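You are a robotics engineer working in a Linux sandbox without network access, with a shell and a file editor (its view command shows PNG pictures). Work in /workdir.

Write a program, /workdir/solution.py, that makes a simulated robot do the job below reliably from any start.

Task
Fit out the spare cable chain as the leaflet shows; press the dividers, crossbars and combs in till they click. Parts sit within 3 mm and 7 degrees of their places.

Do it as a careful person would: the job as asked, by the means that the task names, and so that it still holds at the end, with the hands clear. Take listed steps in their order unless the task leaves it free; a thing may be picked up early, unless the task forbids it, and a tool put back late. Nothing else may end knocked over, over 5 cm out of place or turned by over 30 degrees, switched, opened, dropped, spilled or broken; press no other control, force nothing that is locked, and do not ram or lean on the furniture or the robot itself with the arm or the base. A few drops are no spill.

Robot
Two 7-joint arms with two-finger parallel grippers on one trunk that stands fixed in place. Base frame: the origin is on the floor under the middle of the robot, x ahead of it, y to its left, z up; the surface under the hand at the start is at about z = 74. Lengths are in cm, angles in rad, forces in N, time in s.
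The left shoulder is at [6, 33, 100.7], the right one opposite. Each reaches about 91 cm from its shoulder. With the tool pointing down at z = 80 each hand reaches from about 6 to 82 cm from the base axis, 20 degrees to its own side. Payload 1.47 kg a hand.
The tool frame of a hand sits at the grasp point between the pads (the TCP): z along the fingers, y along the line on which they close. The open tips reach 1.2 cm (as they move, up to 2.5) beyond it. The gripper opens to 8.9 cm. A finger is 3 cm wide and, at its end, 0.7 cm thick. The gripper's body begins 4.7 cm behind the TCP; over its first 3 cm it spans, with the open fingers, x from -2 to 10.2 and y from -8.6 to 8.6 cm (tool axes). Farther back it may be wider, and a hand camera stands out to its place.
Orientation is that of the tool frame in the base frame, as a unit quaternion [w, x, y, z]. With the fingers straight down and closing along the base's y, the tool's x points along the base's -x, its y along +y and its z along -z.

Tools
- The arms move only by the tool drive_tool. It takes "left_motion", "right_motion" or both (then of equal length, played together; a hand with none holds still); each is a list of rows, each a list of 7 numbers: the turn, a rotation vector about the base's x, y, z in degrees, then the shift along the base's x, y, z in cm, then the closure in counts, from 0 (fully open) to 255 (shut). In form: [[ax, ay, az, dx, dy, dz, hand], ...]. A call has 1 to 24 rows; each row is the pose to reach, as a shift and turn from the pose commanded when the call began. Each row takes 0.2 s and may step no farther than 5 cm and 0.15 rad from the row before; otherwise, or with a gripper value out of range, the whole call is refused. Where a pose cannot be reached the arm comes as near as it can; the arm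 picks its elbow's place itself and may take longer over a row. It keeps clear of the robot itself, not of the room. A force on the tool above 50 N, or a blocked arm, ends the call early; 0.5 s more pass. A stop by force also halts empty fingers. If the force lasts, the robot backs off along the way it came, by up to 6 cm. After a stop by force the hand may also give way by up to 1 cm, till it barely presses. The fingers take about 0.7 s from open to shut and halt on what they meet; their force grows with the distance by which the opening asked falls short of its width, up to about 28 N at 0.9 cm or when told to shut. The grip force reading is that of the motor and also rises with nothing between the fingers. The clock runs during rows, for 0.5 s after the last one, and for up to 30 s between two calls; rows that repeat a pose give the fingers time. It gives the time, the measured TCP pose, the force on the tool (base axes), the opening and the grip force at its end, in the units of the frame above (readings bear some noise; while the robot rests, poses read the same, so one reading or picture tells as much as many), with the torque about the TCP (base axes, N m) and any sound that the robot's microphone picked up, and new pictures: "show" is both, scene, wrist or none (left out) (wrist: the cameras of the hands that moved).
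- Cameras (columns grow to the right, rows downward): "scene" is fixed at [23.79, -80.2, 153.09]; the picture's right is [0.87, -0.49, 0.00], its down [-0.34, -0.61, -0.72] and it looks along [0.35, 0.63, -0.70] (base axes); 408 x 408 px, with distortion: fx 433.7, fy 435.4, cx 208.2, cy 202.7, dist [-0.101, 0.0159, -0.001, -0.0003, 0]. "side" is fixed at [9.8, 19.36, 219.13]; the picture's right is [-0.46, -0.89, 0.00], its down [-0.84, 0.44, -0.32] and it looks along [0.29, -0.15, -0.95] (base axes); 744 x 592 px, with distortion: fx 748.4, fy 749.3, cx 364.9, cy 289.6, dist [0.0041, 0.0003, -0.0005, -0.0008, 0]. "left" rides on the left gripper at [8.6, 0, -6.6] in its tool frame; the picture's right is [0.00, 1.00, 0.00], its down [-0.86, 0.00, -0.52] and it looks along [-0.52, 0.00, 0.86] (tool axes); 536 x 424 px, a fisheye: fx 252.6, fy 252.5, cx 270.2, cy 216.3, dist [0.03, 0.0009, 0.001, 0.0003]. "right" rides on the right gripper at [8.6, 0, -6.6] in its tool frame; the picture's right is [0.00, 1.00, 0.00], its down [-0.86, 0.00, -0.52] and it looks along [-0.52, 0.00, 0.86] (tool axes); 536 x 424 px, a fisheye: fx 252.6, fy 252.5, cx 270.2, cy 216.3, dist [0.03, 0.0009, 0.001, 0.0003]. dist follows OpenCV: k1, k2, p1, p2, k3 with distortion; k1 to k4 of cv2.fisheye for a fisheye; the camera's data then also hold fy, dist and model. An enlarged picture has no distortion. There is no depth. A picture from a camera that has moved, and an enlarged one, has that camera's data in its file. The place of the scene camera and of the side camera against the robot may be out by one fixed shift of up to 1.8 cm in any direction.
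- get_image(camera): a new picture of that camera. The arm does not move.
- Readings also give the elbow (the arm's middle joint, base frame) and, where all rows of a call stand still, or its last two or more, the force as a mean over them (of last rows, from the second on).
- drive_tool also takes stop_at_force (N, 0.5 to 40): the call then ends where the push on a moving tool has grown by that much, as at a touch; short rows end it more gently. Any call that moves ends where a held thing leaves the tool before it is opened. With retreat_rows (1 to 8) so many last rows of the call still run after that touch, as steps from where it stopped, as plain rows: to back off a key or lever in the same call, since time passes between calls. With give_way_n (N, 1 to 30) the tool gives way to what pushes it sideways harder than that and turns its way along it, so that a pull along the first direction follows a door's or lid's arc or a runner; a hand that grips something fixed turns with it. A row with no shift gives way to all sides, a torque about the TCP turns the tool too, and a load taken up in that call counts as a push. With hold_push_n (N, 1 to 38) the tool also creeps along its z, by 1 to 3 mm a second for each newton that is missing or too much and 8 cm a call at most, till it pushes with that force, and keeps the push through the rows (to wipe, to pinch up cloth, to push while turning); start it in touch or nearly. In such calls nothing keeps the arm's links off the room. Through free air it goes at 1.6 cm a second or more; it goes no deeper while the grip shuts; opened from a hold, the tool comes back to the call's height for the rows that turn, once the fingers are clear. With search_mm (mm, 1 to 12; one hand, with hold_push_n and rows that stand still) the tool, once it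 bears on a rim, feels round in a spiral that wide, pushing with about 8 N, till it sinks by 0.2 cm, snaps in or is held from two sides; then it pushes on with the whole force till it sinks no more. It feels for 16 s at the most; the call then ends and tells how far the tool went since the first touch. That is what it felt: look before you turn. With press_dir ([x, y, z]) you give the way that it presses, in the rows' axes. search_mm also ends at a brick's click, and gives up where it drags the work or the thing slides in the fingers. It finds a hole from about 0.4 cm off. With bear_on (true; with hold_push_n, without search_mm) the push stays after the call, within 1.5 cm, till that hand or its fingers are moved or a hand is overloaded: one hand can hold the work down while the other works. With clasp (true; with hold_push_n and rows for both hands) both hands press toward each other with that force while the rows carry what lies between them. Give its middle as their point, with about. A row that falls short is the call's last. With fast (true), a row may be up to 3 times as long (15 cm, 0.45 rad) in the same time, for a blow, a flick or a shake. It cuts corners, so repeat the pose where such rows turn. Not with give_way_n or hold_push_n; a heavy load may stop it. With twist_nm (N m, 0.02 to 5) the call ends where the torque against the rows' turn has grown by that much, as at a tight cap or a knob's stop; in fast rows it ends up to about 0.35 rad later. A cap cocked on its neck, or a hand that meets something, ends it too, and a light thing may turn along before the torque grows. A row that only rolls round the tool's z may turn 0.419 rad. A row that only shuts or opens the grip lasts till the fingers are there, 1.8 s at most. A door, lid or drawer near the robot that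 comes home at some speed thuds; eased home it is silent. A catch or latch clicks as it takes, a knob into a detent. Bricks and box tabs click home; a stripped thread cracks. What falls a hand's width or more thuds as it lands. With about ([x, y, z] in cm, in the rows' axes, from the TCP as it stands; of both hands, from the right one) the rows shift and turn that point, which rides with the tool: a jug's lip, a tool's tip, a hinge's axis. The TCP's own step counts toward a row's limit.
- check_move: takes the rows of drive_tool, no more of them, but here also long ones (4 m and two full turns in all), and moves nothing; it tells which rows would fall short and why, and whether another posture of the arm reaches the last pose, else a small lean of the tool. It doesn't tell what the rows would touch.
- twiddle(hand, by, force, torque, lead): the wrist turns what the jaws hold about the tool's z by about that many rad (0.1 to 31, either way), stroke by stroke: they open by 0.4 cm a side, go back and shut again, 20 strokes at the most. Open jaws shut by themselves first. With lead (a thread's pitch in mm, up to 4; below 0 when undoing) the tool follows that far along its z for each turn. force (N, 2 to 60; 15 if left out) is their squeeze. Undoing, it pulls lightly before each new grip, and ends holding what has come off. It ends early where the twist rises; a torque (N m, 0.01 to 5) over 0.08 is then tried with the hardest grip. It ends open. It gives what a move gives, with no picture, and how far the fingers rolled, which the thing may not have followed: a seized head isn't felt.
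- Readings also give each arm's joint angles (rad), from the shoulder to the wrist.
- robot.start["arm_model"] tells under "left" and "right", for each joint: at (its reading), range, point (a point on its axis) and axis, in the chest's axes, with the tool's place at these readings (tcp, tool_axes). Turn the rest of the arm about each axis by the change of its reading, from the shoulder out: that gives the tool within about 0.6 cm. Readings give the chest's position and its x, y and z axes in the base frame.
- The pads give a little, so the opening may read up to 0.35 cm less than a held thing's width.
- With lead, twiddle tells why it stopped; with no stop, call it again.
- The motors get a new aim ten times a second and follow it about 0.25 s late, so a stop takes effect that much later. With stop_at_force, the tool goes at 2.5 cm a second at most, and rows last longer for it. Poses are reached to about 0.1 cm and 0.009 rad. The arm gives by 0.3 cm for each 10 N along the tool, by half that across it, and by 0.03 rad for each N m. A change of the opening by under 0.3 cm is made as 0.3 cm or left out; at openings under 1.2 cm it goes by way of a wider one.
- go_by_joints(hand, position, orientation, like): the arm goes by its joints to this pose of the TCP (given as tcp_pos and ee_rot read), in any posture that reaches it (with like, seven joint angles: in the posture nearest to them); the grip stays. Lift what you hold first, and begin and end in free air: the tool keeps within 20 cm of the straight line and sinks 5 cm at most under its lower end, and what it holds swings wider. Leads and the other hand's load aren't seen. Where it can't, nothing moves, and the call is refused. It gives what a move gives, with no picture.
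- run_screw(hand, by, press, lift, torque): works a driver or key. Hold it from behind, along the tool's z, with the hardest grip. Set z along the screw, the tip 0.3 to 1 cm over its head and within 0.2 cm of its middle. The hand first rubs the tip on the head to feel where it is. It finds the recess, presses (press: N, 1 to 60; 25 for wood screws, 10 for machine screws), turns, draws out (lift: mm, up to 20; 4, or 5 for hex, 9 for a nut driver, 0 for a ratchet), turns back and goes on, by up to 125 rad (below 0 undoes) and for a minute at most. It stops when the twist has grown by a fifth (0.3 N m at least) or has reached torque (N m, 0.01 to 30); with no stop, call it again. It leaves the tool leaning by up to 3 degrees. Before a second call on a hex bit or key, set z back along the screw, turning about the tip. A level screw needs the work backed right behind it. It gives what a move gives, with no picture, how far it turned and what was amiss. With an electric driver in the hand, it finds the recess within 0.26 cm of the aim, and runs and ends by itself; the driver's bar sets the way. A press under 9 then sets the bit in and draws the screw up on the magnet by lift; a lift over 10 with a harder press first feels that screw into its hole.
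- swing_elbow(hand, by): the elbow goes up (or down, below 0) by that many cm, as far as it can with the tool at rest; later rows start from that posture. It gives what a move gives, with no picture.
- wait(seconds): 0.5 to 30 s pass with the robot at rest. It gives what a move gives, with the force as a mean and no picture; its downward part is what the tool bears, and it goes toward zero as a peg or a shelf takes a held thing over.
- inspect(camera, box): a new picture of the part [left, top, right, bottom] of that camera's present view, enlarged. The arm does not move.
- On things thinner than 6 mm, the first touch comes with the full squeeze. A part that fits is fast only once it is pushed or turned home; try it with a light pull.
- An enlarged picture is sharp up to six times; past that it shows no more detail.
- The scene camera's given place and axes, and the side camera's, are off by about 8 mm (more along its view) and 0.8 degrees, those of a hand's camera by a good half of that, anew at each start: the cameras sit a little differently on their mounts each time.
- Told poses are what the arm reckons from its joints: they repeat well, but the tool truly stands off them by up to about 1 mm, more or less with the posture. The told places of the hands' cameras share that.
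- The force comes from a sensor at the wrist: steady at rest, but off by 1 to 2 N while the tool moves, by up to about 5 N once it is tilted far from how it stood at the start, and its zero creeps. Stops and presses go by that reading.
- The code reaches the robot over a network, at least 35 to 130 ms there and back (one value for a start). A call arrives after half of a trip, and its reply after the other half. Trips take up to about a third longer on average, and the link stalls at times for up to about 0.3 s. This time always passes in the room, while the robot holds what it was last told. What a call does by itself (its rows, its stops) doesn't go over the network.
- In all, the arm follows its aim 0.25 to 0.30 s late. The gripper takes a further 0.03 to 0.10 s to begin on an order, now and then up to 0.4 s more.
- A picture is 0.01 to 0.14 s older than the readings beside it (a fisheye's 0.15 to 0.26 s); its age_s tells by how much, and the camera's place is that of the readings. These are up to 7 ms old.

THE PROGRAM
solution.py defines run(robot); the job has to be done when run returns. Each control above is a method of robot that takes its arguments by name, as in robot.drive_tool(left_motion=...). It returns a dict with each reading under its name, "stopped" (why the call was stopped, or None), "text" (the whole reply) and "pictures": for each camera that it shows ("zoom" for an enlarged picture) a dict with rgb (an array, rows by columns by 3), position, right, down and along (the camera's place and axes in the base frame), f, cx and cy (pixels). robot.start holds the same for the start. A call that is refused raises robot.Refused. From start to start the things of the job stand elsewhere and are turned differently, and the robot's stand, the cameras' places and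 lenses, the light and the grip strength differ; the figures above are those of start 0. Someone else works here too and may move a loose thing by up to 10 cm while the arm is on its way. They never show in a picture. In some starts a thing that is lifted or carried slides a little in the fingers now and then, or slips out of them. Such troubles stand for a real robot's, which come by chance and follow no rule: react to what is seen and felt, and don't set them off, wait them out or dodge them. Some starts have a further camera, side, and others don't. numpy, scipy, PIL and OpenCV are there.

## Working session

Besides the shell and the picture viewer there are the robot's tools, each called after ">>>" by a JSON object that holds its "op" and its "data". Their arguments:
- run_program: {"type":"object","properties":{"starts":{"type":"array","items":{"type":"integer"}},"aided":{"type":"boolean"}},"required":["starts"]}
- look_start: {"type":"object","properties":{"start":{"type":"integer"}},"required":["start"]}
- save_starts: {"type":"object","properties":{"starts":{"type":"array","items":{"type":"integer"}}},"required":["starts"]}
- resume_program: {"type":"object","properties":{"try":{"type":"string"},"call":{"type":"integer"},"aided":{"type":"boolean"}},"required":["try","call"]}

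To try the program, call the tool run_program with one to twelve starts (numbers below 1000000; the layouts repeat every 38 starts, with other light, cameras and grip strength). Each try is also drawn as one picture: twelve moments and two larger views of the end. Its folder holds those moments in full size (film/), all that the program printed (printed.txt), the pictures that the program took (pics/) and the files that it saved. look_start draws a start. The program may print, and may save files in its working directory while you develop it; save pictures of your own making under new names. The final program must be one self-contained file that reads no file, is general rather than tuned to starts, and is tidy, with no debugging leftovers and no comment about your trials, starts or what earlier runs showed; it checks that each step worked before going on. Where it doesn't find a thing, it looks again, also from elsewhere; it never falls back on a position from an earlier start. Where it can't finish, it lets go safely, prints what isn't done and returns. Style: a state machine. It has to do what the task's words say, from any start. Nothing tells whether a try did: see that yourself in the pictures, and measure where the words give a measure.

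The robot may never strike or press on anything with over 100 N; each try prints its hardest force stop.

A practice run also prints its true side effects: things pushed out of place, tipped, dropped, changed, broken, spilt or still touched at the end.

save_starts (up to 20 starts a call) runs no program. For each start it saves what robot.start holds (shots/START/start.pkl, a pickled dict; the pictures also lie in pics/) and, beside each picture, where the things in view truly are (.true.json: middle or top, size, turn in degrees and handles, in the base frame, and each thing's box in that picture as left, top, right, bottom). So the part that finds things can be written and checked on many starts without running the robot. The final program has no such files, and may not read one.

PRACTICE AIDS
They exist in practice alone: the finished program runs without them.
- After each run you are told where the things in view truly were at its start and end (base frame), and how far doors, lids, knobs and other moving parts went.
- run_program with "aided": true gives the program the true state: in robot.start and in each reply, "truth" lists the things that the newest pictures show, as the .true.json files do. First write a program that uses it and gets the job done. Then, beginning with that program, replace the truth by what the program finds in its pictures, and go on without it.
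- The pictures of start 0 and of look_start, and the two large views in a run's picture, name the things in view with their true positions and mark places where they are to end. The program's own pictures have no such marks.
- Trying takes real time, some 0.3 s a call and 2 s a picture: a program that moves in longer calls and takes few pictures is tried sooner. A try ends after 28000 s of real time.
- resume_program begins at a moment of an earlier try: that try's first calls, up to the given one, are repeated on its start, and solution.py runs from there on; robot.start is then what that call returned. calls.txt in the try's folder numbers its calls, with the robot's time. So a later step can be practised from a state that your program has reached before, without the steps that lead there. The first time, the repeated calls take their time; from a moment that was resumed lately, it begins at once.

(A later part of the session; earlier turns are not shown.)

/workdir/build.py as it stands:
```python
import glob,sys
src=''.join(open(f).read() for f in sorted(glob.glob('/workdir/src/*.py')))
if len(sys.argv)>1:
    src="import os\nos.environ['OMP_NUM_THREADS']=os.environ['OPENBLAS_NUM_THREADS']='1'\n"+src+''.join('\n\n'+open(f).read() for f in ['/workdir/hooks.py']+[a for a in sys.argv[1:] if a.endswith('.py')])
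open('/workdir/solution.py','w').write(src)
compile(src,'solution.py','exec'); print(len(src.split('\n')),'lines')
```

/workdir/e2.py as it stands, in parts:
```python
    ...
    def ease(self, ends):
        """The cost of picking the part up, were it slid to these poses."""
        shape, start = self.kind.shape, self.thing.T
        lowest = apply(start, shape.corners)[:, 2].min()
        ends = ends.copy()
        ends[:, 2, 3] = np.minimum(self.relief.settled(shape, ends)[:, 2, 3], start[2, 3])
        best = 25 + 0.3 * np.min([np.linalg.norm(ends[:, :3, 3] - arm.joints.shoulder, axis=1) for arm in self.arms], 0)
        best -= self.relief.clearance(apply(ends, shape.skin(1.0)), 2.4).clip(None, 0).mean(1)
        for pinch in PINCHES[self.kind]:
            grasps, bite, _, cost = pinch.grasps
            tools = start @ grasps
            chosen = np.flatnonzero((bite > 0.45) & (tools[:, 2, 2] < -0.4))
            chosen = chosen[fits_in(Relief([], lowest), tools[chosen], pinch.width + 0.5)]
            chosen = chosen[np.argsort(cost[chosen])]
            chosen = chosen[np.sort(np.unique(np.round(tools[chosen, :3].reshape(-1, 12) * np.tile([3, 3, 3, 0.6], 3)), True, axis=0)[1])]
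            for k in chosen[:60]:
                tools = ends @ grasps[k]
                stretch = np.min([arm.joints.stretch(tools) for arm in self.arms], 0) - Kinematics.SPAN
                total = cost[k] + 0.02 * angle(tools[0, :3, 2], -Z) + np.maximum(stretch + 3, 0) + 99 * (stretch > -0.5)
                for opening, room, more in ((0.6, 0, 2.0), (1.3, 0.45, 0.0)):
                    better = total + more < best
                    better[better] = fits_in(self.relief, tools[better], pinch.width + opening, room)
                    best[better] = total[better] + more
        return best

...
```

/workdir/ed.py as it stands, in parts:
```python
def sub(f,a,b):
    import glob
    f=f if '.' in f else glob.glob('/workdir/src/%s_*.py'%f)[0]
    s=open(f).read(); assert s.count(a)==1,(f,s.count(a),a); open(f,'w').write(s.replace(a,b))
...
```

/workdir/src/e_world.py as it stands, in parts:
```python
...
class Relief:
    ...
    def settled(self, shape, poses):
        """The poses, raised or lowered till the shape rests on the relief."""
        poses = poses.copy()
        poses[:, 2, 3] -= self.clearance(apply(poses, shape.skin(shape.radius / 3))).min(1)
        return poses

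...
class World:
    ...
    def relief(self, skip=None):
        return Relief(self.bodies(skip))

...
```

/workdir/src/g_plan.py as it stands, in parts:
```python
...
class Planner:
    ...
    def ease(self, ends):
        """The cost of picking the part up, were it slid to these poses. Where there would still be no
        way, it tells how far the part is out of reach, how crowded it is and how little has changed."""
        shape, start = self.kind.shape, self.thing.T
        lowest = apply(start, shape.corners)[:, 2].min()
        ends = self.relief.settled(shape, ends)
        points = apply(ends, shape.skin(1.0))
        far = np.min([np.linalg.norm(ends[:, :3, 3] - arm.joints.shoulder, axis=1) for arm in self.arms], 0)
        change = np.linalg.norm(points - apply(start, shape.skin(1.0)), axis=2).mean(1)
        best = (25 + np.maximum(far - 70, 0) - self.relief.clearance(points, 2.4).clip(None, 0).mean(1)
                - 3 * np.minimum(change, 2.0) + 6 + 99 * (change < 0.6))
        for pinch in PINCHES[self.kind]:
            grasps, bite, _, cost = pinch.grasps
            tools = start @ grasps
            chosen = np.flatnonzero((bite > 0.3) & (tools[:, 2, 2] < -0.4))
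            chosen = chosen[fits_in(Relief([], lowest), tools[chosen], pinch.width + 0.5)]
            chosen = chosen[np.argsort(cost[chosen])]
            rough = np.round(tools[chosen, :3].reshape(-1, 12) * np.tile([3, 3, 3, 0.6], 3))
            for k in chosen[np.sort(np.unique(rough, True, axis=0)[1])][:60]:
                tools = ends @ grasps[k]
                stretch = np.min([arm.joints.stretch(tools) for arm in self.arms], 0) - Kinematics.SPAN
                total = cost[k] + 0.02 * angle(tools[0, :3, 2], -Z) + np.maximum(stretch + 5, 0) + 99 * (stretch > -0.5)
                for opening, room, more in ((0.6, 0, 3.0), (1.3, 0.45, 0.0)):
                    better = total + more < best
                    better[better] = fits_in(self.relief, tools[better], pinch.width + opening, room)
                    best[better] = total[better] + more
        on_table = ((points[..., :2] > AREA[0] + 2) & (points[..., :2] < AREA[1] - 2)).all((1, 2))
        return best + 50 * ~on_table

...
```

```bash
cd /workdir && cat src/f_arm.py; sed -n 268,300p src/g_plan.py; cat src/a_base.py
```

```text
# ---------------------------------------------------------------------------
# The arms
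# ---------------------------------------------------------------------------
class Setback(Exception):
    """A step did not work out; the job has to take stock."""


class Refusal(Setback):
    """The robot would not do a move."""


class Kinematics:
    REST = np.array([0, 0, 0, 1.8, 0, 1.2, 0.0])
    EASE = np.array([0.3, 0.3, 1.0, 0.3, 0.6, 0.3, 0.2])      # how much each joint should stay near its rest
    SPAN = 64.4                                               # from shoulder to wrist, at the most
    YIELD = 1.7 / np.array([1500, 1500, 1000, 1000, 1000, 800, 800])  # rad for each N m

    def __init__(self, model, chest):
        self.at = np.array(model["at"])
        self.low, self.high = np.array(model["range"]).T
        self.points = apply(chest, model["point"])
        self.axes = unit(model["axis"]) @ chest[:3, :3].T
        axes = np.array(model["tool_axes"])
        self.tool = chest @ frame(axes[2], axes[1], model["tcp"])
        self.skew = np.array([np.cross(np.eye(3), axis) for axis in self.axes])
        self.shoulder = self.points[1]

    def forward(self, q):
        """Tool poses, and points on the joints' axes and these axes, for rows of joint angles."""
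        q = (np.atleast_2d(q) - self.at)[..., None, None]
        steps = np.eye(3) + np.sin(q) * self.skew + (1 - np.cos(q)) * (self.skew @ self.skew)
        R, t = np.tile(np.eye(3), (len(q), 1, 1)), np.zeros((len(q), 3))
        points, axes = np.empty((2, len(q), 7, 3))
        for j in range(7):
            points[:, j], axes[:, j] = R @ self.points[j] + t, R @ self.axes[j]
            R = R @ steps[:, j]
            t = points[:, j] - R @ self.points[j]
        return pose(R, t) @ self.tool, points, axes

    def solve(self, goals, q, steps, relax=0.0):
        """Joint angles for the goals, starting from q, and which of them get there."""
        for k in range(steps):
            T, points, axes = self.forward(q)
            turned = Rotation.from_matrix(goals[:, :3, :3] @ T[:, :3, :3].transpose(0, 2, 1)).as_rotvec()
            error = np.c_[(goals - T)[:, :3, 3] / 30, turned]
            Jt = np.concatenate([np.cross(axes, T[:, None, :3, 3] - points) / 30, axes], 2)
            J = Jt.transpose(0, 2, 1)
            drift = (relax * (k < steps - 8) * self.EASE * (self.REST - q))[..., None]
            step = (drift + Jt @ np.linalg.solve(J @ Jt + 1e-3 * np.eye(6), error[..., None] - J @ drift))[..., 0]
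            step /= np.maximum(1, np.abs(step).max(1, keepdims=True) / 0.6)
            q = np.clip(q + step, self.low + 0.08, self.high - 0.08)
        return q, np.linalg.norm(error, axis=1) < 0.003

    def stretch(self, T):
        """How far from the shoulder the wrist has to be at least, with the tool at T."""
        line = T[..., :3, 3] - self.shoulder
        along = (line * T[..., :3, 2]).sum(-1)
        return np.hypot(along - 24.7, np.linalg.norm(np.cross(line, T[..., :3, 2]), axis=-1) - 7.6)

    def postures(self, paths):
        """For each path of tool poses the easiest joint angles to begin it with, and their strain
        (infinite where the path cannot be followed)."""
        seeds = np.array([self.REST + [a, 0.3, 0, 0, 0, 0, b] for a in (-0.5, 0.5) for b in (-2.2, 0, 2.2)])
        paths = np.repeat(paths, len(seeds), 0)
        first, good = self.solve(paths[:, 0], np.tile(seeds, (len(paths) // len(seeds), 1)), 32, 0.3)
        q, strain = first, 0
        for k in range(paths.shape[1]):
            if k:
                before, (q, there) = q, self.solve(paths[:, k], q, 10)
                good &= there & (np.abs(q - before).max(1) < 1.2)
            good &= self.stretch(paths[:, k]) < self.SPAN
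            cramped = np.maximum(0.35 - np.minimum(q - self.low, self.high - q), 0).sum(1)
            strain = np.maximum(strain, 0.3 * (((q - self.REST) * self.EASE) ** 2).sum(1) + 3 * cramped
                                + 0.1 * np.maximum(self.stretch(paths[:, k]) - self.SPAN + 4, 0) ** 2)
        strain = np.where(good, strain, np.inf).reshape(-1, len(seeds))
        return first.reshape(-1, len(seeds), 7)[np.arange(len(strain)), strain.argmin(1)], strain.min(1)

    def give(self, q, force):
        """The turn (rad) and shift (cm) by which the arm gives under a force (N) on the tool."""
        T, points, axes = (value[0] for value in self.forward(q))
        lever = np.cross(axes, T[:3, 3] - points)
        bend = self.YIELD * (lever @ force) / 100
        return np.r_[bend @ axes, bend @ lever]


class Link:
    """The line to the robot, with its latest readings and the clicks and pops heard so far."""

    def __init__(self, robot):
        self.robot, self.readings = robot, dict(robot.start)
        self.clicks, self.pops, self.settled = 0, 0, True

    def call(self, tool, **arguments):
        try:
            reply = getattr(self.robot, tool)(**arguments)
        except self.robot.Refused as refusal:
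            raise Refusal(f"{tool} was refused: {refusal}") from None
        self.readings.update(reply)
        self.settled = tool in ("wait", "inspect")
        heard = " ".join(line for line in reply["text"].splitlines() if line.startswith("heard"))
        self.clicks += heard.count("snap") + heard.count("click")
        self.pops += heard.count("pop")
        return reply

    def settle(self):
        if not self.settled:
            self.call("wait", seconds=0.5)


class Arm:
    def __init__(self, link, hand):
        self.link, self.hand = link, hand
        self.side = 1 if hand == "left" else -1
        start = link.readings
        self.joints = Kinematics(start["arm_model"][hand],
                                 pose(np.transpose(start["chest axes"]), start["chest position"]))
        self.lens = {key: start["pictures"][hand][key] for key in ("f", "cx", "cy")}
        self.frame_size = np.array(start["pictures"][hand]["rgb"].shape[1::-1])
        self.home = shift(36, 40 * self.side, 100) @ HALF_TURN @ DOWN
        self.aim, self.closure = self.T, 0
        self.mount, self.white = MOUNT, None
        self.load = self.pinch = None       # the part in the hand, and how it is held
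        self.hold = self.expected = None    # its pose in the tool's frame: as last seen, and as it was gripped

    def reading(self, name):
        return np.array(self.link.readings[f"{self.hand}_{name}"], float)

    @property
    def T(self):
        return pose(Rotation.from_quat(np.roll(self.reading("ee_rot"), -1)).as_matrix(), self.reading("tcp_pos"))

    @property
    def q(self):
        return self.reading("joint angles")

    @property
    def opening(self):
        return float(self.reading("width"))

    def rows(self, poses):
        turns = Rotation.from_matrix(poses[:, :3, :3] @ self.aim[:3, :3].T).as_rotvec(degrees=True)
        return np.c_[turns, poses[:, :3, 3] - self.aim[:3, 3], [self.closure] * len(poses)].tolist()

    def move(self, goal, step=3.5, **options):
        """Go straight to the goal, at step cm a row. Tells why the move was stopped, if it was."""
        start = self.aim
        length, degrees = gap(start, goal)
        count = int(max(length / step, degrees / 7.5)) + 1
        poses = blend(start, goal, np.arange(1, count + 1) / count)
        for k in range(0, count, 24):
            reply = self.link.call("drive_tool", **{f"{self.hand}_motion": self.rows(poses[k:k + 24])}, **options)
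            self.aim = poses[k:k + 24][-1]
            if reply["stopped"]:
                line = (goal - start)[:3, 3]
                self.aim = blend(start, goal, (self.T - start)[:3, 3] @ line / (line @ line)) if length > 0.1 else self.T
                return reply["stopped"]
        return None

    def glide(self, goal, step=3.5):
        """Go straight to the goal through free air."""
        for _ in range(2):
            length, degrees = gap(self.aim, self.T)
            if length > 0.09 or degrees > 0.7:
                self.aim = self.T
            stopped = self.move(goal, step)
            length, degrees = gap(goal, self.T)
            if stopped:
                raise Setback(f"the {self.hand} arm was stopped: {stopped}")
            if length < 0.12 and degrees < 1:
                return
        if length > 0.4 or degrees > 2.5:
            raise Setback(f"the {self.hand} arm fell {length:.1f} cm and {degrees:.0f} degrees short")

    def touch_down(self, goal, spare):
        """Go gently towards the goal, and back by spare if the fingers meet something. Tells whether they did."""
        met = self.move(goal, 0.1, stop_at_force=3)
        if met and spare > 0.03:
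            self.aim = self.T
            self.move(self.aim @ shift(0, 0, -spare))
        return bool(met)

    def swing(self, goal, q):
        """Go to the goal by the joints."""
        turned = Rotation.from_matrix(goal[:3, :3]).as_quat()
        reply = self.link.call("go_by_joints", hand=self.hand, position=goal[:3, 3].tolist(),
                               orientation=np.roll(turned, 1).tolist(), like=q.tolist())
        self.aim = goal if gap(goal, self.T)[0] < 0.15 else self.T
        if reply["stopped"]:
            raise Setback(f"the {self.hand} arm was stopped: {reply['stopped']}")

    def bear(self, force):
        """Move the aim so that the tool, which rests on something, bears on it straight down with that force."""
        give = 0.85 * self.joints.give(self.q, force * Z - self.reading("force"))
        self.move(pose(twist(-give)[:3, :3] @ self.aim[:3, :3], self.aim[:3, 3] - give[3:]), 1.0)

    def jaws(self, opening):
        self.closure = int(np.clip(round((OPEN - opening) / PER_COUNT), 0, 255)) if opening > 0 else 255
        self.link.call("drive_tool", **{f"{self.hand}_motion": self.rows(np.array([self.aim] * 2))})

    def holds(self, pinch):
        return abs(self.opening - pinch.width) < min(0.35, 0.6 * pinch.width)

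    def grip(self, thing, pinch, hold):
        """Shut the jaws on a part, which should then sit at hold in the tool's frame."""
        wide = self.opening
        self.jaws(0)
        if not self.holds(pinch):
            missed = self.opening
            self.jaws(wide)
            raise Setback(f"the jaws shut to {missed:.1f} cm on the {thing.kind.name}, not to {pinch.width:.1f}")
        self.load, self.pinch, self.hold, self.expected = thing, pinch, hold, hold

    def release(self, by):
        self.jaws(self.opening + by)
        self.load = self.pinch = self.hold = None

    def measure(self):
        """Find from a picture how the part sits between the pads."""
        shape, pinch = self.load.shape, self.pinch
        if not self.holds(pinch):
            raise Setback(f"the {self.load.kind.name} has slipped")
        view = self.zoom((self.T @ self.hold)[:3, 3], shape.radius + 1.0)
        view = View(view.rgb, view.f, view.centre, self.mount, gripper(np.eye(4), pinch.width - 0.1), self.white)
        fit = pinch.see(view, self.expected, self.load.kind.colour)
        if fit.score < 0.4:
            raise Setback(f"the {self.load.kind.name} is not seen in the hand")
        self.hold = fit.T
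        if apart(shape, fit.T, self.expected) > 0.3:
            self.expected = fit.T

    def picture(self, box_):
        self.link.settle()
        picture = self.link.call("inspect", camera=self.hand, box=[int(edge) for edge in box_])["pictures"]["zoom"]
        blockers = gripper(self.T, self.opening) + ([(self.load.shape, self.T @ self.hold)] if self.load else [])
        return View(picture["rgb"], picture["f"], (picture["cx"], picture["cy"]), self.T @ self.mount, blockers,
                    self.white)

    def zoom(self, point, radius):
        """An enlarged picture of what lies within radius of the point."""
        local = apply(inverse(self.T @ self.mount), point)
        off_axis = np.radians(angle(local, Z))
        middle = [self.lens["cx"], self.lens["cy"]] + unit(local[:2]) * self.lens["f"] * off_axis * (1 + 0.03 * off_axis ** 2)
        half = np.clip(self.lens["f"] * np.arctan(radius / np.linalg.norm(local)), 40, 190)
        middle = np.clip(middle, half + 1, self.frame_size - half - 1)
        return self.picture([*(middle - half), *(middle + half)])

    def calibrate(self):
        """Find the camera's mount from how the fingers look to it, against the bare table."""
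        views, openings = [], []
        for opening, boxes in ((2.6, [(200, 240, 340, 380)]), (5.7, [(180, 215, 360, 395)]),
                               (OPEN, [(120, 250, 250, 380), (290, 250, 420, 380)])):
            self.jaws(opening)
            for box_ in boxes:
                view = self.picture(box_)
                views.append(View(view.rgb, view.f, view.centre, MOUNT))
                openings.append(self.opening)
        mount = calibrate(views, openings)
        if mount is not None:
            self.mount = mount
        return mount is not None
        """Where the part changes hands: its pose, and the joint angles of giver and taker."""
        taker = self.other(arm)
        across = unit(grasp[:3, 2] - taking[:3, 2]) * -arm.side
        between = grasp[:3, 2] + taking[:3, 2]
        between = between if np.linalg.norm(between) > 0.2 else -(grasp[:3, 0] + 0.5 * taking[:3, 0])
        own = frame(between - (between @ across) * across, across)
        turns = turn(Y, np.array([180, 160, 140, 120, 200, 100, 70, 40, 0, -40, -80, -120])) @ inverse(own)
        parts = np.concatenate([shift(x, 0, SAFE + 3) @ turns for x in (44, 52)])
        giving = np.stack([parts @ grasp, back(parts @ grasp, 7)], 1)
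        taken = np.stack([back(parts @ taking, 7), parts @ taking], 1)
        (q_giver, strain_giver), (q_taker, strain_taker) = arm.joints.postures(giving), taker.joints.postures(taken)
        costs = strain_giver + strain_taker
        for tools in (*giving.transpose(1, 0, 2, 3), *taken.transpose(1, 0, 2, 3)):
            costs[~fits_in(self.relief, raised(tools, -2.5), 5.0, 1.0)] = np.inf
        k = costs.argmin()
        return (parts[k], q_giver[k], q_taker[k]) if np.isfinite(costs[k]) else None

    def passing(self, arm, pinch, grasp, least=0.3):
        """How the other arm takes the part over: (cost, its pinch, its grasp, the meeting), or None."""
        theirs = self.takings(self.other(arm))[0]
        table, takings = self.passings(arm, pinch, grasp[None])
        for k in np.argsort(table[0])[:min(8, np.isfinite(table).sum())]:
            if hands_apart(grasp, pinch.width, takings[k], theirs.width) > least:
                meeting = self.meeting(arm, grasp, takings[k])
                if meeting:
                    return table[0, k], theirs, takings[k], meeting
        return None

    def missed(self, tools):
        """The cost of trying tool poses again that are like those which have failed."""
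        gaps = [gap(miss, tools) for miss in self.thing.misses]
        return sum(2.5 * np.exp(-(length / 1.5) ** 2 - (degrees / 30) ** 2) for length, degrees in gaps)

"""Fit out the spare cable chain: four dividers, two shelves, five crossbars, two combs.

The hand cameras are calibrated on their own fingers and survey the table. Parts are located by
fitting their edges to the pictures, grasps are planned against a height map, and a part that
does not lie as it has to go in is passed from one hand to the other. A state machine (Job)
leads each part through look, pick, pass, set, press and check.
"""
import itertools
from functools import cached_property, lru_cache

import cv2
import numpy as np
from scipy import ndimage
from scipy.spatial import ConvexHull
from scipy.spatial.transform import Rotation

# ---------------------------------------------------------------------------
# Poses are 4 x 4 matrices (or stacks of them) in the base frame; lengths are in cm.
# ---------------------------------------------------------------------------
HANDS = ("left", "right")
X, Y, Z = np.eye(3)
RANDOM = np.random.default_rng(0)


def unit(v):
    v = np.asarray(v, float)
    return v / np.maximum(np.linalg.norm(v, axis=-1, keepdims=True), 1e-12)


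def pose(rot=np.eye(3), pos=np.zeros(3)):
    rot, pos = np.asarray(rot), np.asarray(pos)
    T = np.zeros(np.broadcast_shapes(rot.shape[:-2], pos.shape[:-1]) + (4, 4))
    T[..., :3, :3], T[..., :3, 3], T[..., 3, 3] = rot, pos, 1
    return T


def shift(*pos):
    return pose(pos=np.hstack(pos))


def twist(v):
    """The pose of a rotation vector v[:3] (rad) and a shift v[3:]."""
    v = np.array(v, float)
    return pose(Rotation.from_rotvec(v[..., :3]).as_matrix(), v[..., 3:])


def untwist(T):
    return np.concatenate([Rotation.from_matrix(T[..., :3, :3]).as_rotvec(), T[..., :3, 3]], -1)


def turn(axis, degrees):
    return pose(Rotation.from_rotvec(np.radians(degrees)[..., None] * unit(axis)).as_matrix())


def inverse(T):
    R = np.swapaxes(T[..., :3, :3], -1, -2)
    return pose(R, -(R @ T[..., :3, 3:])[..., 0])


def apply(T, points):
    moved = np.asarray(points, float) @ np.swapaxes(T[..., :3, :3], -1, -2)
    return moved + (T[:3, 3] if T.ndim == 2 else T[:, None, :3, 3])


def frame(z, y, pos=np.zeros(3)):
    """The pose whose z axis is z and whose y axis is as near y as can be."""
    z = unit(z)
    x = unit(np.cross(y, z))
    return pose(np.stack(np.broadcast_arrays(x, np.cross(z, x), z), -1), pos)


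def gap(A, B):
    """Distance (cm) and angle (degrees) between two poses."""
    v = untwist(inverse(A) @ B)
    return np.linalg.norm(v[..., 3:], axis=-1), np.degrees(np.linalg.norm(v[..., :3], axis=-1))


def blend(A, B, share):
    """The pose (or poses) that share of the way from A to B."""
    share = np.asarray(share, float)[..., None]
    v = Rotation.from_matrix(B[:3, :3] @ A[:3, :3].T).as_rotvec()
    return pose(Rotation.from_rotvec(v * share).as_matrix() @ A[:3, :3], A[:3, 3] + share * (B - A)[:3, 3])


def angle(a, b):
    return np.degrees(np.arccos(np.clip((unit(a) * unit(b)).sum(-1), -1, 1)))


def scatter(T, spread, count):
    """T itself and random poses round it; spread holds six deviations in T's own frame."""
    steps = RANDOM.normal(size=(count, 6)) * spread
    steps[0] = 0
    return T @ twist(steps)


DOWN = turn(Y, 180)
HALF_TURN = turn(Z, 180)
```

```bash
cd /workdir && cat ed.py t15.py rs.sh && python - <<'E'
from ed import *
sub('g',"""        ends = self.relief.settled(shape, ends)
""","""        ends = ends.copy()
        ends[:, 2, 3] = np.minimum(ends, self.relief.settled(shape, ends))[:, 2, 3]
""")
E
python build.py dev; time python t15.py 029_51:367 029_51:388 029_51:442 029_72:73 029_72:94 029_72:165 | grep -v "refit\|^#"
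```

```text
def sub(f,a,b):
    import glob
    f=f if '.' in f else glob.glob('/workdir/src/%s_*.py'%f)[0]
    s=open(f).read(); assert s.count(a)==1,(f,s.count(a),a); open(f,'w').write(s.replace(a,b))
def between(f,a,b,new):
    import glob
    f=f if '.' in f else glob.glob('/workdir/src/%s_*.py'%f)[0]
    s=open(f).read(); assert s.count(a)==1,(f,s.count(a),a); i=s.index(a); j=s.index(b,i+1) if b else len(s); open(f,'w').write(s[:i]+new+s[j:])
# relocate + plan offline on cached views
exec(open('rp.py').read()); ims=[]
for a in sys.argv[1:]:
    r,n=a.split(':'); job=state(r,int(n),'locate'); t=job.thing; t.misses=[]; t.jams=[]; t.setbacks=0
    job.world.relocate(t,next(job.look_at((5,)))); FITS.clear()
    log(r,n,t.kind.name,apply(inverse(job.world.chain),t.place),t.place,'tilt',angle(t.T[:3,2],Z))
    P=job.planner(); P.pick(); d=P.nudge()
    if d:
        tips=apply(d[2],fingers(0).corners); log('   tips z',tips[:,2].min()-TABLE,'y axis',d[2][:3,1],'z axis',d[2][:3,2])
        ims.append(nudgeview(job,d,t.shape.radius*2.5)); t.T=P.relief.settled(t.shape,d[5][None])[0]; job.planner().pick()
if ims: mont(ims,'v/a.png',min(3,len(ims)))
#!/bin/bash
# rs.sh RUN CALL STATE CAP : build a resume version
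cat > x.py <<EOT
RESUME='/workdir/runs/$1/st/$(printf %04d $2)_$3.pkl'; CAP=$4
_ls=load_state
def load_state(p,r):
    j=_ls(p,r); j.setbacks=0
    for t in j.world.things: t.setbacks=0
    return j
$5
EOT
ls /workdir/runs/$1/st/$(printf %04d $2)_$3.pkl && python build.py x.py
2491 lines
    relocate True 0.79 d[-0.06 -0.11 -0.14] r[-15.9   0.5   0.4] at [53.16 -7.61 75.35] tilt 76 truth-d [ 0.14 -0.09  0.05] tilt 73 (1.1s)
029_51 367 divider [-3.2  -7.71  1.38] [53.16 -7.61 75.35] tilt 75.58073322987015
    pick None (0.6s)
    nudge ('cost 30.9', 'right', array([0.6, 2.4]), 'tilt 0', 'moves', array([ 1.5, -0.4]), 'turn 12') (1.4s)
   tips z 1.2289496690732022 y axis [-0.09  1.    0.  ] z axis [ 0.  0. -1.]
    pick right lay pinch0 cost 19.7 gap 0.5 tilt 29 bite 0.24 (0.2s)
    relocate True 0.78 d[-0.26 -0.2  -0.15] r[-5.1  0.8  9.3] at [53.01 -8.36 75.22] tilt 79 truth-d [ 0.09 -0.04  0.08] tilt 79 (1.0s)
029_51 388 divider [-3.36 -8.4   1.29] [53.01 -8.36 75.22] tilt 79.24011251388477
    pick None (0.0s)
    nudge ('cost 9.9', 'left', array([0.5, 1.9]), 'tilt 2', 'moves', array([-0. ,  1.1]), 'turn 12') (1.3s)
   tips z 1.290790151205627 y axis [ 0.21  0.98 -0.  ] z axis [ 0.03 -0.01 -1.  ]
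    pick right pass pinch4 cost 9.3 gap 1.3 tilt 22 bite 0.32 (2.8s)
    relocate True 0.78 d[-0.62 -0.36 -0.2 ] r[-2.9  0.5 23.4] at [53.24 -8.2  75.24] tilt 79 truth-d [ 0.06 -0.1   0.06] tilt 78 (2.2s)
029_51 442 divider [-3.15 -8.25  1.29] [53.24 -8.2  75.24] tilt 79.24698305956322
    pick None (0.0s)
    nudge ('cost 9.7', 'right', array([-0.9,  1.5]), 'tilt 6', 'moves', array([-0.3,  1.1]), 'turn 4') (1.2s)
   tips z 1.3663078176514034 y axis [-0.07  0.99 -0.1 ] z axis [ 0.06 -0.09 -0.99]
    pick right pass pinch4 cost 9.3 gap 1.3 tilt 22 bite 0.32 (2.8s)
    relocate True 0.75 d[0.04 0.07 0.11] r[ 8.1 -2.3  0.6] at [58.37  4.01 75.45] tilt 74 truth-d [ 0.13 -0.11  0.05] tilt 74 (0.8s)
029_72 73 divider [ -2.96 -11.07   1.48] [58.37  4.01 75.45] tilt 73.75469388465145
    pick None (0.0s)
    nudge ('cost 10.7', 'left', array([-0.3, -1. ]), 'tilt 9', 'moves', array([-0.1, -0.3]), 'turn 9') (1.5s)
   tips z 1.2107318138122167 y axis [-0.04  1.    0.01] z axis [-0.15  0.   -0.99]
    pick left pass pinch4 cost 10.1 gap 1.3 tilt 27 bite 0.32 (1.4s)
    relocate True 0.68 d[-0.03 -0.12  0.1 ] r[0.4 2.8 1.6] at [58.11  3.94 75.39] tilt 74 truth-d [ 0.09 -0.04  0.11] tilt 70 (0.9s)
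029_72 94 divider [ -3.25 -11.11   1.42] [58.11  3.94 75.39] tilt 74.17726850208692
    pick left lay pinch3 cost 19.2 gap 0.5 tilt 16 bite 0.16 (0.2s)
    nudge ('cost 32.5', 'left', array([0.5, 1.9]), 'tilt 4', 'moves', array([0.1, 1. ]), 'turn 23') (1.3s)
   tips z 1.207265829295153 y axis [-0.29  0.96 -0.  ] z axis [-0.07 -0.02 -1.  ]
    pick right pass pinch0 cost 5.4 gap 1.3 tilt 7 bite 0.50 (9.3s)
    relocate True 0.67 d[-0.03  0.   -0.07] r[-1.3 -0.8 -0.2] at [57.8   4.83 75.23] tilt 79 truth-d [ 0.1  -0.03  0.07] tilt 79 (0.8s)
029_72 165 divider [ -3.53 -10.24   1.29] [57.8   4.83 75.23] tilt 79.32934581864022
    pick None (0.0s)
    nudge ('cost 9.5', 'left', array([-0.5, -1.9]), 'tilt 14', 'moves', array([ 0.1, -1.4]), 'turn 1') (1.1s)
   tips z 1.283823121868366 y axis [-0.32  0.92  0.24] z axis [-0.08  0.22 -0.97]
    pick left lay pinch3 cost 11.3 gap 0.8 tilt 11 bite 0.50 (0.3s)
real	0m34.640s
user	0m31.660s
sys	0m2.941s
```

```bash
cd /workdir && cat src/d_view.py; cat rp.py
```

```text
# ---------------------------------------------------------------------------
# Pictures, and finding a shape's pose in them
# ---------------------------------------------------------------------------
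EDGE_BINS = 12
COLOURS = {     # tests on log(red / green), log(blue / green) and green, each against the table's
    "blue": lambda r, b, g: (b > 0.4) & (b > -0.75 * r),
    "orange": lambda r, b, g: r > 0.43,
    "yellow": lambda r, b, g: (b < -0.7) & (r < 0.35),
    "wood": lambda r, b, g: (r > 0.13) & (r < 0.36) & (b < -0.19) & (b > -0.55),
    "grey": lambda r, b, g: (b - r > 0.05) & (b - r < 0.22) & (g > 0.36) & (g < 0.92),
    "black": lambda r, b, g: (g < 0.36) & (np.abs(b - r) < 0.3),
}


def sample(image, pixels):
    pixels = pixels.astype(np.float32)
    return cv2.remap(image, pixels[..., 0], pixels[..., 1], cv2.INTER_LINEAR, borderMode=cv2.BORDER_REPLICATE)


def table_colour(pictures):
    pixels = np.vstack([rgb[::8, ::8].reshape(-1, 3) for rgb in pictures]).astype(float)
    bright = pixels[pixels[:, 1] >= np.median(pixels[:, 1])]
    clear = bright[bright.max(1) <= max(250, np.percentile(bright.max(1), 10))]
    return np.median(clear / clear[:, 1:2], axis=0) * np.median(bright[:, 1])


class View:
    """An enlarged (hence undistorted) picture, the pose T of its camera, the known bodies, as
    (shape, pose) pairs, that hide parts of it, and the colour that the table has in it."""

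    def __init__(self, rgb, f, centre, T, blockers=(), white=None):
        self.rgb, self.f, self.centre, self.T = rgb, f, np.array(centre, float), T
        self.blockers, self.white = list(blockers), white
        self.size = np.array(rgb.shape[1::-1])

    @property
    def eye(self):
        return self.T[:3, 3]

    def local(self, points):
        return (points - self.eye) @ self.T[:3, :3]

    def project(self, points):
        p = self.local(points)
        return self.f * p[..., :2] / np.maximum(p[..., 2:], 1e-3) + self.centre

    def scale(self, point):
        """Pixels per cm at that point."""
        return self.f / max(self.local(point)[2], 1.0)

    def on_plane(self, pixels, height):
        xy = (np.asarray(pixels, float) - self.centre) / self.f
        rays = np.concatenate([xy, np.ones_like(xy[..., :1])], -1) @ self.T[:3, :3].T
        return self.eye + rays * (height - self.eye[2]) / np.minimum(rays[..., 2:], -1e-3)

    def holds(self, pixels, border=3):
        return ((pixels > border) & (pixels < self.size - 1 - border)).all(-1)

    def cut(self, point, radius, scale, blockers=()):
        """The part of the view round a point, at no more than scale pixels per cm, with further blockers."""
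        middle, half = self.project(point), radius * self.scale(point)
        low, high = (np.clip(middle + s * half, 0, self.size).astype(int) for s in (-1, 1))
        ratio = min(1.0, scale / self.scale(point))
        if (high - low).min() * ratio < 12:
            return None
        return self.window(low, high, ratio, blockers)

    def window(self, low, high, ratio, blockers=()):
        rgb = self.rgb[low[1]:high[1], low[0]:high[0]]
        if ratio < 1:
            rgb = cv2.resize(rgb, None, fx=ratio, fy=ratio, interpolation=cv2.INTER_AREA)
        return View(rgb, self.f * ratio, (self.centre - low + 0.5) * ratio - 0.5, self.T,
                    [*self.blockers, *blockers], self.white)

    def reduced(self, ratio, blockers=()):
        return self.window(np.zeros(2, int), self.size, ratio, blockers)

    @cached_property
    def hues(self):
        rgb = cv2.GaussianBlur(self.rgb.astype(np.float32), (0, 0), 1.0) / self.white.astype(np.float32)
        red, green, blue = np.moveaxis(np.log(rgb + 0.02), 2, 0)
        return red - green, blue - green, rgb[..., 1]

    def tint(self, colour):
        """Where the picture has that colour."""
        return COLOURS[colour](*self.hues).astype(np.float32)

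    @cached_property
    def tone(self):
        return np.sqrt(self.rgb.astype(np.float32) + 4)

    @cached_property
    def nearness(self):
        """For each pixel one over the depth of the nearest blocker."""
        canvas = np.zeros(self.size[::-1], np.float32)
        for shape, T in self.blockers:
            T = inverse(self.T) @ T
            for corners, faces in zip(shape.solids, shape.faces):
                p = corners @ T[:3, :3].T + T[:3, 3]
                if p[:, 2].min() < 0.5:
                    continue
                pixels = self.f * p[:, :2] / p[:, 2:] + self.centre
                if (pixels.max(0) < 0).any() or (pixels.min(0) > self.size).any():
                    continue
                normals = faces[:, :3] @ T[:3, :3].T
                offsets = faces[:, 3] - normals @ T[:3, 3]
                n = -normals[offsets > 1e-3] / offsets[offsets > 1e-3, None]
                paint(canvas, pixels, np.c_[n[:, :2] / self.f, n[:, 2] - n[:, :2] @ self.centre / self.f])
        return canvas

    def shows(self, points, slack=0.2):
        """Which points lie in the picture with no blocker in front of them."""
        pixels = self.project(points)
        u, v = np.moveaxis(np.clip(pixels + 0.5, 0, self.size - 1).astype(int), -1, 0)
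        return self.holds(pixels) & (self.nearness[v, u] * (self.local(points)[..., 2] - slack) < 1)

    @cached_property
    def edge_maps(self):
        """For each direction of the normal, the distance (pixels) to the nearest such edge."""
        smooth = cv2.GaussianBlur(self.tone, (0, 0), 0.8)
        gx, gy = (cv2.Sobel(smooth, cv2.CV_32F, *order, scale=1 / 8) for order in ((1, 0), (0, 1)))
        xx, yy, xy = (gx * gx).sum(2), (gy * gy).sum(2), (gx * gy).sum(2)
        size, normal = np.sqrt(xx + yy), np.arctan2(2 * xy, xx - yy) / 2
        limit = 1000 * max(0.12, 3 * np.percentile(size, 30))
        dx, dy = ((1000 * size * f(normal)).astype(np.int16) for f in (np.cos, np.sin))
        edge = cv2.Canny(dx, dy, 0.7 * limit, 1.3 * limit, L2gradient=True) > 0
        maps = []
        for k in range(EDGE_BINS):
            like = np.cos(2 * (normal - np.pi * k / EDGE_BINS)) > np.cos(2 * np.radians(20))
            maps.append(cv2.distanceTransform((~(edge & like)).astype(np.uint8), cv2.DIST_L2, 3))
        return np.minimum(maps, 200)


def edge_jacobian(f, R, points, local, normals):
    """How edge points (body frame; local: camera frame) move along their image normals as the
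    body, turned by R against the camera, twists in its own frame."""
    depth = local[..., 2:]
    g = np.concatenate([normals, -(normals * local[..., :2]).sum(-1, keepdims=True) / depth], -1)
    g = (g * (f / depth)) @ R
    return np.concatenate([np.cross(points, g), g], -1)


def match(shape, poses, views, tolerance, tints, spread=None):
    """The merit of each of many poses: how well the shape's edges meet the pictures' edges, to
    within tolerance (cm), and how well it covers its colour. With spread, also the poses after
    one step toward these edges."""
    edges, faces = shape.aspects
    merit, H, g = 0, 0, 0
    for view, tint in zip(views, tints):
        T = (inverse(view.T) @ poses).astype(np.float32)
        R, Rt, t = T[:, :3, :3], T[:, :3, :3].transpose(0, 2, 1), T[:, None, :3, 3]
        aspect = (-(t @ R)[:, 0] @ SIGHTS.T.astype(np.float32)).argmax(1)
        width, height = map(int, view.size)

        def cells(u, v):
            return np.clip(v, 0, height - 1).astype(np.int32) * width + np.clip(u, 0, width - 1).astype(np.int32)

        def place(points):
            local = points @ Rt + t
            u, v = (float(view.f) * local[..., k] / local[..., 2] + float(view.centre[k] + 0.5) for k in (0, 1))
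            shown = (u > 1) & (v > 1) & (u < width - 1) & (v < height - 1)
            return local, u, v, shown & (view.nearness.take(cells(u, v)) * (local[..., 2] - 0.3) < 1)

        points = edges[aspect, :, 0]
        local, u, v, shown = place(points)
        along = edges[aspect, :, 1] @ Rt
        line = along[..., :2] * local[..., 2:] - local[..., :2] * along[..., 2:]
        normal = np.arctan2(-line[..., 0], line[..., 1])
        layer = np.round(normal * (EDGE_BINS / np.pi)).astype(np.int32) % EDGE_BINS * (width * height)
        miss = view.edge_maps.take(layer + cells(u, v))
        reach = np.maximum(tolerance * float(view.f) / t[..., 2], 1.2)
        hit = 1 / (1 + (miss / reach) ** 2)
        merit = merit + np.where(shown, hit, 0.45).mean(1)
        if tint is not None:
            _, fu, fv, open_to_view = place(faces[aspect])
            merit = merit + 0.5 * (np.where(open_to_view, tint.take(cells(fu, fv)), 0.6).mean(1) - 1)
        if spread is not None:
            nu, nv = np.cos(normal), np.sin(normal)
            ahead, behind = (view.edge_maps.take(layer + cells(u + s * nu, v + s * nv)) for s in (1, -1))
            J = edge_jacobian(float(view.f), R, points, local, np.stack([nu, nv], -1))
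            weighted = (J * (shown * hit ** 2 / reach ** 2)[..., None]).transpose(0, 2, 1)
            H, g = H + weighted @ J, g + weighted @ (miss * np.clip((behind - ahead) / 2, -1, 1))[..., None]
    if spread is None:
        return merit / len(views)
    step = np.linalg.solve(H + np.diag(0.5 / np.square(spread)), g)[..., 0]
    return merit / len(views), poses @ twist(1.3 * step)


def search(shape, guesses, views, spread, tints=None, keep=150, best=4, coarse=1.0):
    """The few unlike poses that match the views best, starting from many guesses; coarse scales
    the tolerances."""
    tints = tints or [None] * len(views)
    if len(guesses) > keep:
        merit = np.concatenate([match(shape, guesses[k:k + 1000], views, 0.25 * coarse, tints)
                                for k in range(0, len(guesses), 1000)])
        guesses = guesses[np.argsort(-merit)[:keep]]
    for k, tolerance in enumerate((0.3, 0.3, 0.25, 0.2, 0.15, 0.15, 0.1, 0.1, 0.07, 0.07)):
        merit, guesses = match(shape, guesses, views, tolerance * coarse, tints, spread)
        if k in (4, 7):
            guesses = guesses[np.argsort(-merit)[:max(12, len(guesses) // 2)]]
    found = []
    for T in guesses[np.argsort(-match(shape, guesses, views, 0.06 * coarse, tints))]:
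        if len(found) < best and all(apart(shape, T, other) > 0.2 * coarse for other in found):
            found.append(T)
    return found


def apart(shape, A, B):
    """How far the corners of a part lie apart in two poses, or in poses that look alike."""
    return np.linalg.norm(apply(A, shape.corners) - apply(B @ shape.alike, shape.corners), axis=2).max(1).min()


def colour_merit(shape, T, view, tint):
    """The share of the shape's outline that is filled with its colour, less the share of its rim that is."""
    inside = np.zeros(view.size[::-1], np.uint8)
    for corners in shape.solids:
        pixels = np.clip(view.project(apply(T, corners)), -1e4, 1e4)
        cv2.fillConvexPoly(inside, cv2.convexHull(np.round(pixels * 16).astype(np.int32)), 1, shift=4)
    free = view.nearness * (view.local(T[:3, 3])[2] - 0.6) < 1
    core = cv2.erode(inside, np.ones((3, 3), np.uint8)) > 0
    rim = cv2.dilate(inside, np.ones((9, 9), np.uint8)) > cv2.dilate(inside, np.ones((3, 3), np.uint8))
    filled, spilt = (tint[part & free].sum() / max((part & free).sum(), 20) for part in (core, rim))
    return filled - spilt


def belief(T, spread, axes=np.eye(4)):
    """A prior on a pose: T, with six deviations that are given along some other frame's axes."""
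    turned = np.kron(np.eye(2), axes[:3, :3].T @ T[:3, :3])
    return T, turned.T @ np.diag(1 / np.square(spread)) @ turned


def find_edges(view, pixels, normals, reach):
    """For each pixel the offset, along its normal, of the likeliest edge, and its strength."""
    step = max(0.5, reach / 12)
    along = np.arange(-np.ceil((reach + 3) / step), np.ceil((reach + 3) / step) + 1) * step
    tangents = normals[:, ::-1] * [1, -1]
    line = pixels[:, None] + normals[:, None] * along[:, None]
    profile = sum(sample(view.tone, line + tangents[:, None] * s) for s in (-1.6, 0, 1.6)) / 3
    sigma = max(0.9, 0.8 * step)
    slope = np.linalg.norm(ndimage.gaussian_filter1d(profile, sigma / step, axis=1, order=1), axis=2)
    slope *= sigma / step
    left, mid, right = slope[:, :-2], slope[:, 1:-1], slope[:, 2:]
    near = np.exp(-0.5 * (along[1:-1] / (0.6 * reach)) ** 2) * (np.abs(along[1:-1]) <= reach)
    merit = (mid > left) * (mid >= right) * near * mid / (mid + 0.4)
    k, rows = merit.argmax(1), np.arange(len(pixels))
    left, mid, right = left[rows, k], mid[rows, k], right[rows, k]
    offset = along[k + 1] + step * 0.5 * (left - right) / np.minimum(left - 2 * mid + right, -1e-6)
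    found = merit[rows, k] > 0
    return np.where(found, offset, 0), np.where(found, mid, 0)


def edge_samples(shape, T, view, limit=400):
    """Edge points (body frame) that the view should show, their image normals, and which are outlines."""
    def choose(points):
        shown = np.flatnonzero(view.shows(apply(T, points)))
        return shown[evenly(len(shown), limit)]

    points, tangents, _, outline = shape.seen_edges(apply(inverse(T), view.eye), choose)
    line = view.project(apply(T, points + 0.01 * tangents)) - view.project(apply(T, points))
    return points, unit(line)[:, ::-1] * [1, -1], outline


def best_shift(shape, T, views, spread, step):
    """T, shifted within about twice the spread (base axes) to where its edges meet most of the views' edges."""
    grid = np.stack(np.meshgrid(*[step * np.arange(-n, n + 1) for n in np.round(2 * np.array(spread) / step)]), -1)
    grid = grid.reshape(-1, 1, 3)
    merit, total = np.zeros(len(grid)), 20
    for view in views:
        points, normals, _ = edge_samples(shape, T, view, 200)
        if len(points):
            layer = np.round(np.arctan2(normals[:, 1], normals[:, 0]) * EDGE_BINS / np.pi).astype(int) % EDGE_BINS
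            points = apply(T, points)
            u, v = np.moveaxis(np.clip(view.project(points + grid) + 0.5, 0, view.size - 1).astype(int), -1, 0)
            reach = max(1.0, 0.6 * step * view.scale(points.mean(0)))
            merit += (1 / (1 + (view.edge_maps[layer, v, u] / reach) ** 2)).sum(1)
            total += len(points)
    return shift(grid[np.argmax(merit / total - 0.01 * ((grid[:, 0] / spread) ** 2).sum(1)), 0]) @ T


class Fit:
    """A body's pose T, the share of its edges that the pictures confirm, and the number of edge points seen."""

    def __init__(self, T, score, count):
        self.T, self.score, self.count = T, score, count


def fit_edges(shapes, T, views, reaches, prior, play=0.0):
    """Refine a pose on the views. shapes: the body, or one for each view; reaches: search widths
    (cm) of the rounds; prior: a belief; play: how far (cm) each view may sit off its place."""
    shapes = shapes if isinstance(shapes, list) else [shapes] * len(views)
    centre, firmness = prior
    n = 6 + 2 * len(views)
    slide = np.zeros((len(views), 2))
    for k, reach in enumerate(reaches):
        if k < 2:
            samples = [edge_samples(shape, T, view) for shape, view in zip(shapes, views)]
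        seen = []
        for view, (points, normals, outline), moved in zip(views, samples, slide):
            if len(points) < 8:
                seen.append(None)
                continue
            scale = view.scale(apply(T, points).mean(0))
            pixels = view.project(apply(T, points)) + moved
            width = max(2.0, reach * scale)
            offset, strength = find_edges(view, pixels, normals, width)
            seen.append((pixels + normals * offset[:, None], strength, scale, width))
        for _ in range(3):
            H, g = np.zeros((n, n)), np.zeros(n)
            good = total = 0
            for j, (view, (points, normals, outline), data) in enumerate(zip(views, samples, seen)):
                own = slice(6 + 2 * j, 8 + 2 * j)
                stiffness = 1 / (play * data[2] + 1e-3) ** 2 if data else 1.0
                H[own, own] += stiffness * np.eye(2)
                g[own] -= stiffness * slide[j]
                if not data:
                    continue
                target, strength, scale, width = data
                world, worth = apply(T, points), np.where(outline, 1, 0.4)
                miss = ((target - view.project(world) - slide[j]) * normals).sum(1)
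                J = np.zeros((len(miss), n))
                J[:, :6] = edge_jacobian(view.f, view.T[:3, :3].T @ T[:3, :3], points, view.local(world), normals)
                J[:, own] = normals
                sigma = 0.3 * width
                w = worth * (strength / (strength + 0.25) / (1 + (miss / sigma) ** 2) / (2 * sigma)) ** 2
                w *= min(1.0, 60 / worth.sum())
                H += J.T @ (J * w[:, None])
                g += J.T @ (w * miss)
                hit = np.exp(-0.5 * (miss / max(0.8, 0.03 * scale)) ** 2) * np.minimum(strength / 0.15, 1)
                good, total = good + hit @ worth, total + worth.sum()
            H[:6, :6] += firmness
            g[:6] -= firmness @ untwist(inverse(centre) @ T)
            step = np.linalg.solve(H, g)
            T = T @ twist(step[:6])
            slide += step[6:].reshape(-1, 2)
    return Fit(T, good / max(total, 30), total)


def calibrate(views, openings):
    """The true mount of a hand's camera, from views of its fingers at several openings, or None."""
    shapes = [finger_tips(opening) for opening in openings]
    grid = np.stack(np.meshgrid(*[np.arange(-1.5, 1.51, 0.12)] * 3), -1).reshape(-1, 3)
    contrast = np.zeros(len(grid))
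    for view, shape in zip(views, shapes):
        points, _, across, outline = shape.seen_edges(view.eye)
        rim = np.flatnonzero(outline & (points[:, 2] > -1))
        grey = view.rgb.mean(2)
        dark = cv2.GaussianBlur((grey < 0.45 * np.percentile(grey, 85)).astype(np.float32), (0, 0), 4)
        for k in rim[evenly(len(rim), 40)]:
            inside, outside = (sample(dark, view.project(points[k] + s * across[k] + grid[None])) for s in (-0.1, 0.1))
            contrast += (inside - outside)[0]
    fit = fit_edges(shapes, shift(grid[contrast.argmax()]), views, (0.15, 0.1, 0.06, 0.04, 0.03, 0.02, 0.02),
                    belief(np.eye(4), [0.03] * 3 + [2.0] * 3))
    return inverse(fit.T) @ MOUNT if fit.score > 0.4 else None
# replay helper: exec(open('rp.py').read()); job=replay(run,call,until)
OFFLINE=True
exec(open('/workdir/dv.py').read()); exec(compile(open('/workdir/hooks.py').read(),'hooks.py','exec')); hook_states()
class Done(BaseException): pass
def rundir(r): return sorted(glob.glob('/workdir/runs/%03d_start%s'%(int(str(r).split('_')[0]),str(r).split('_')[1]+'' if '_' in str(r) else '*')))[0]
def tape(r):
    out=[]
    with open(rundir(r)+'/tape.pkl','rb') as f:
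        try:
            while True: out.append(pickle.load(f))
        except EOFError: pass
    return out
def unpackr(r): return {**r,'pictures':{k:{**p,'rgb':cv2.imdecode(p['rgb'],1)} for k,p in r['pictures'].items()}}
class Tape:
    class Refused(Exception): pass
    def __init__(s,r,n,until): s.t=[e for e in tape(r) if e[0]>n or (e[0]==n and isinstance(e[2],str))]; s.until=until; s.last=None
    def __getattr__(s,tool):
        def f(**a):
            if not s.t or s.t[0][0]>s.until: raise Done('end of tape')
            if tool=='drive_tool' and s.t[0][1]!=tool and s.last: return {**s.last,'stopped':None,'text':''}
            while tool!='drive_tool' and s.t[0][1]=='drive_tool' and len(s.t)>1: s.t.pop(0)
            n,t,r=s.t.pop(0); NCALL[0]=n-(not isinstance(r,str)); s.last=r
            if t!=tool: raise Done('diverged at %d: %s instead of %s'%(n,tool,t))
            if isinstance(r,str): raise s.Refused(r)
            return unpackr(r)
        return f
def state(r,n,name='',until=9999):
    f=[f for f in sorted(glob.glob(rundir(r)+'/st/*%s.pkl'%name),key=os.path.getmtime) if int(os.path.basename(f)[:4])<=n]
    n0=int(os.path.basename(f[-1])[:4]); f=[g for g in f if int(os.path.basename(g)[:4])==n0][0]
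    return load_state(f,Tape(r,n0,until))
def replay(r,n,until,name=''):
    job=state(r,n,name,until)
    try: job.run()
    except Done as e: log(e)
    return job
def showfits(fits=None,size=420,cols=4,gamma=.6,out='v/a.png'):
    ims=[]
    for n,name,f in FITS if fits is None else fits:
        for k,v in enumerate(f.views):
            im=overlay(v,[(f.shapes[k] if isinstance(f.shapes,list) else f.shapes,f.T)],gamma,size/v.size.max()); cv2.putText(im,'%d %s %.2f'%(n,name,f.score),(2,14),0,.5,(255,0,255),1); ims.append(im[:size,:size])
    mont(ims,out,min(cols,len(ims)))
def topview(W,centre,r=14,extra=(),px=420):
    R=W.relief(); u,v=((np.array(centre[:2])-AREA[0])/R.CELL).astype(int); n=int(r/R.CELL)
    H=np.pad(R.heights,n,constant_values=73)[v:v+2*n,u:u+2*n]; im=cv2.applyColorMap(np.clip((H-73.5)*60,0,255).astype(np.uint8),cv2.COLORMAP_VIRIDIS); im=cv2.resize(im,(px,px),interpolation=cv2.INTER_NEAREST)
    for pts,col in extra:
        q=((pts[:,:2]-np.array(centre[:2])+r)*px/2/r).astype(np.int32); cv2.polylines(im,[cv2.convexHull(q)],True,col,1)
    return np.ascontiguousarray(im[::-1])
def nudgeview(job,d,r=14):
    t=job.thing; tp=probes(0)[0][0]
    return topview(job.world,t.place,r,[(apply(d[2],tp),(0,0,255)),(apply(d[3],tp),(0,128,255))]+[(apply(d[5],s),(255,255,255)) for s in t.shape.solids])
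```

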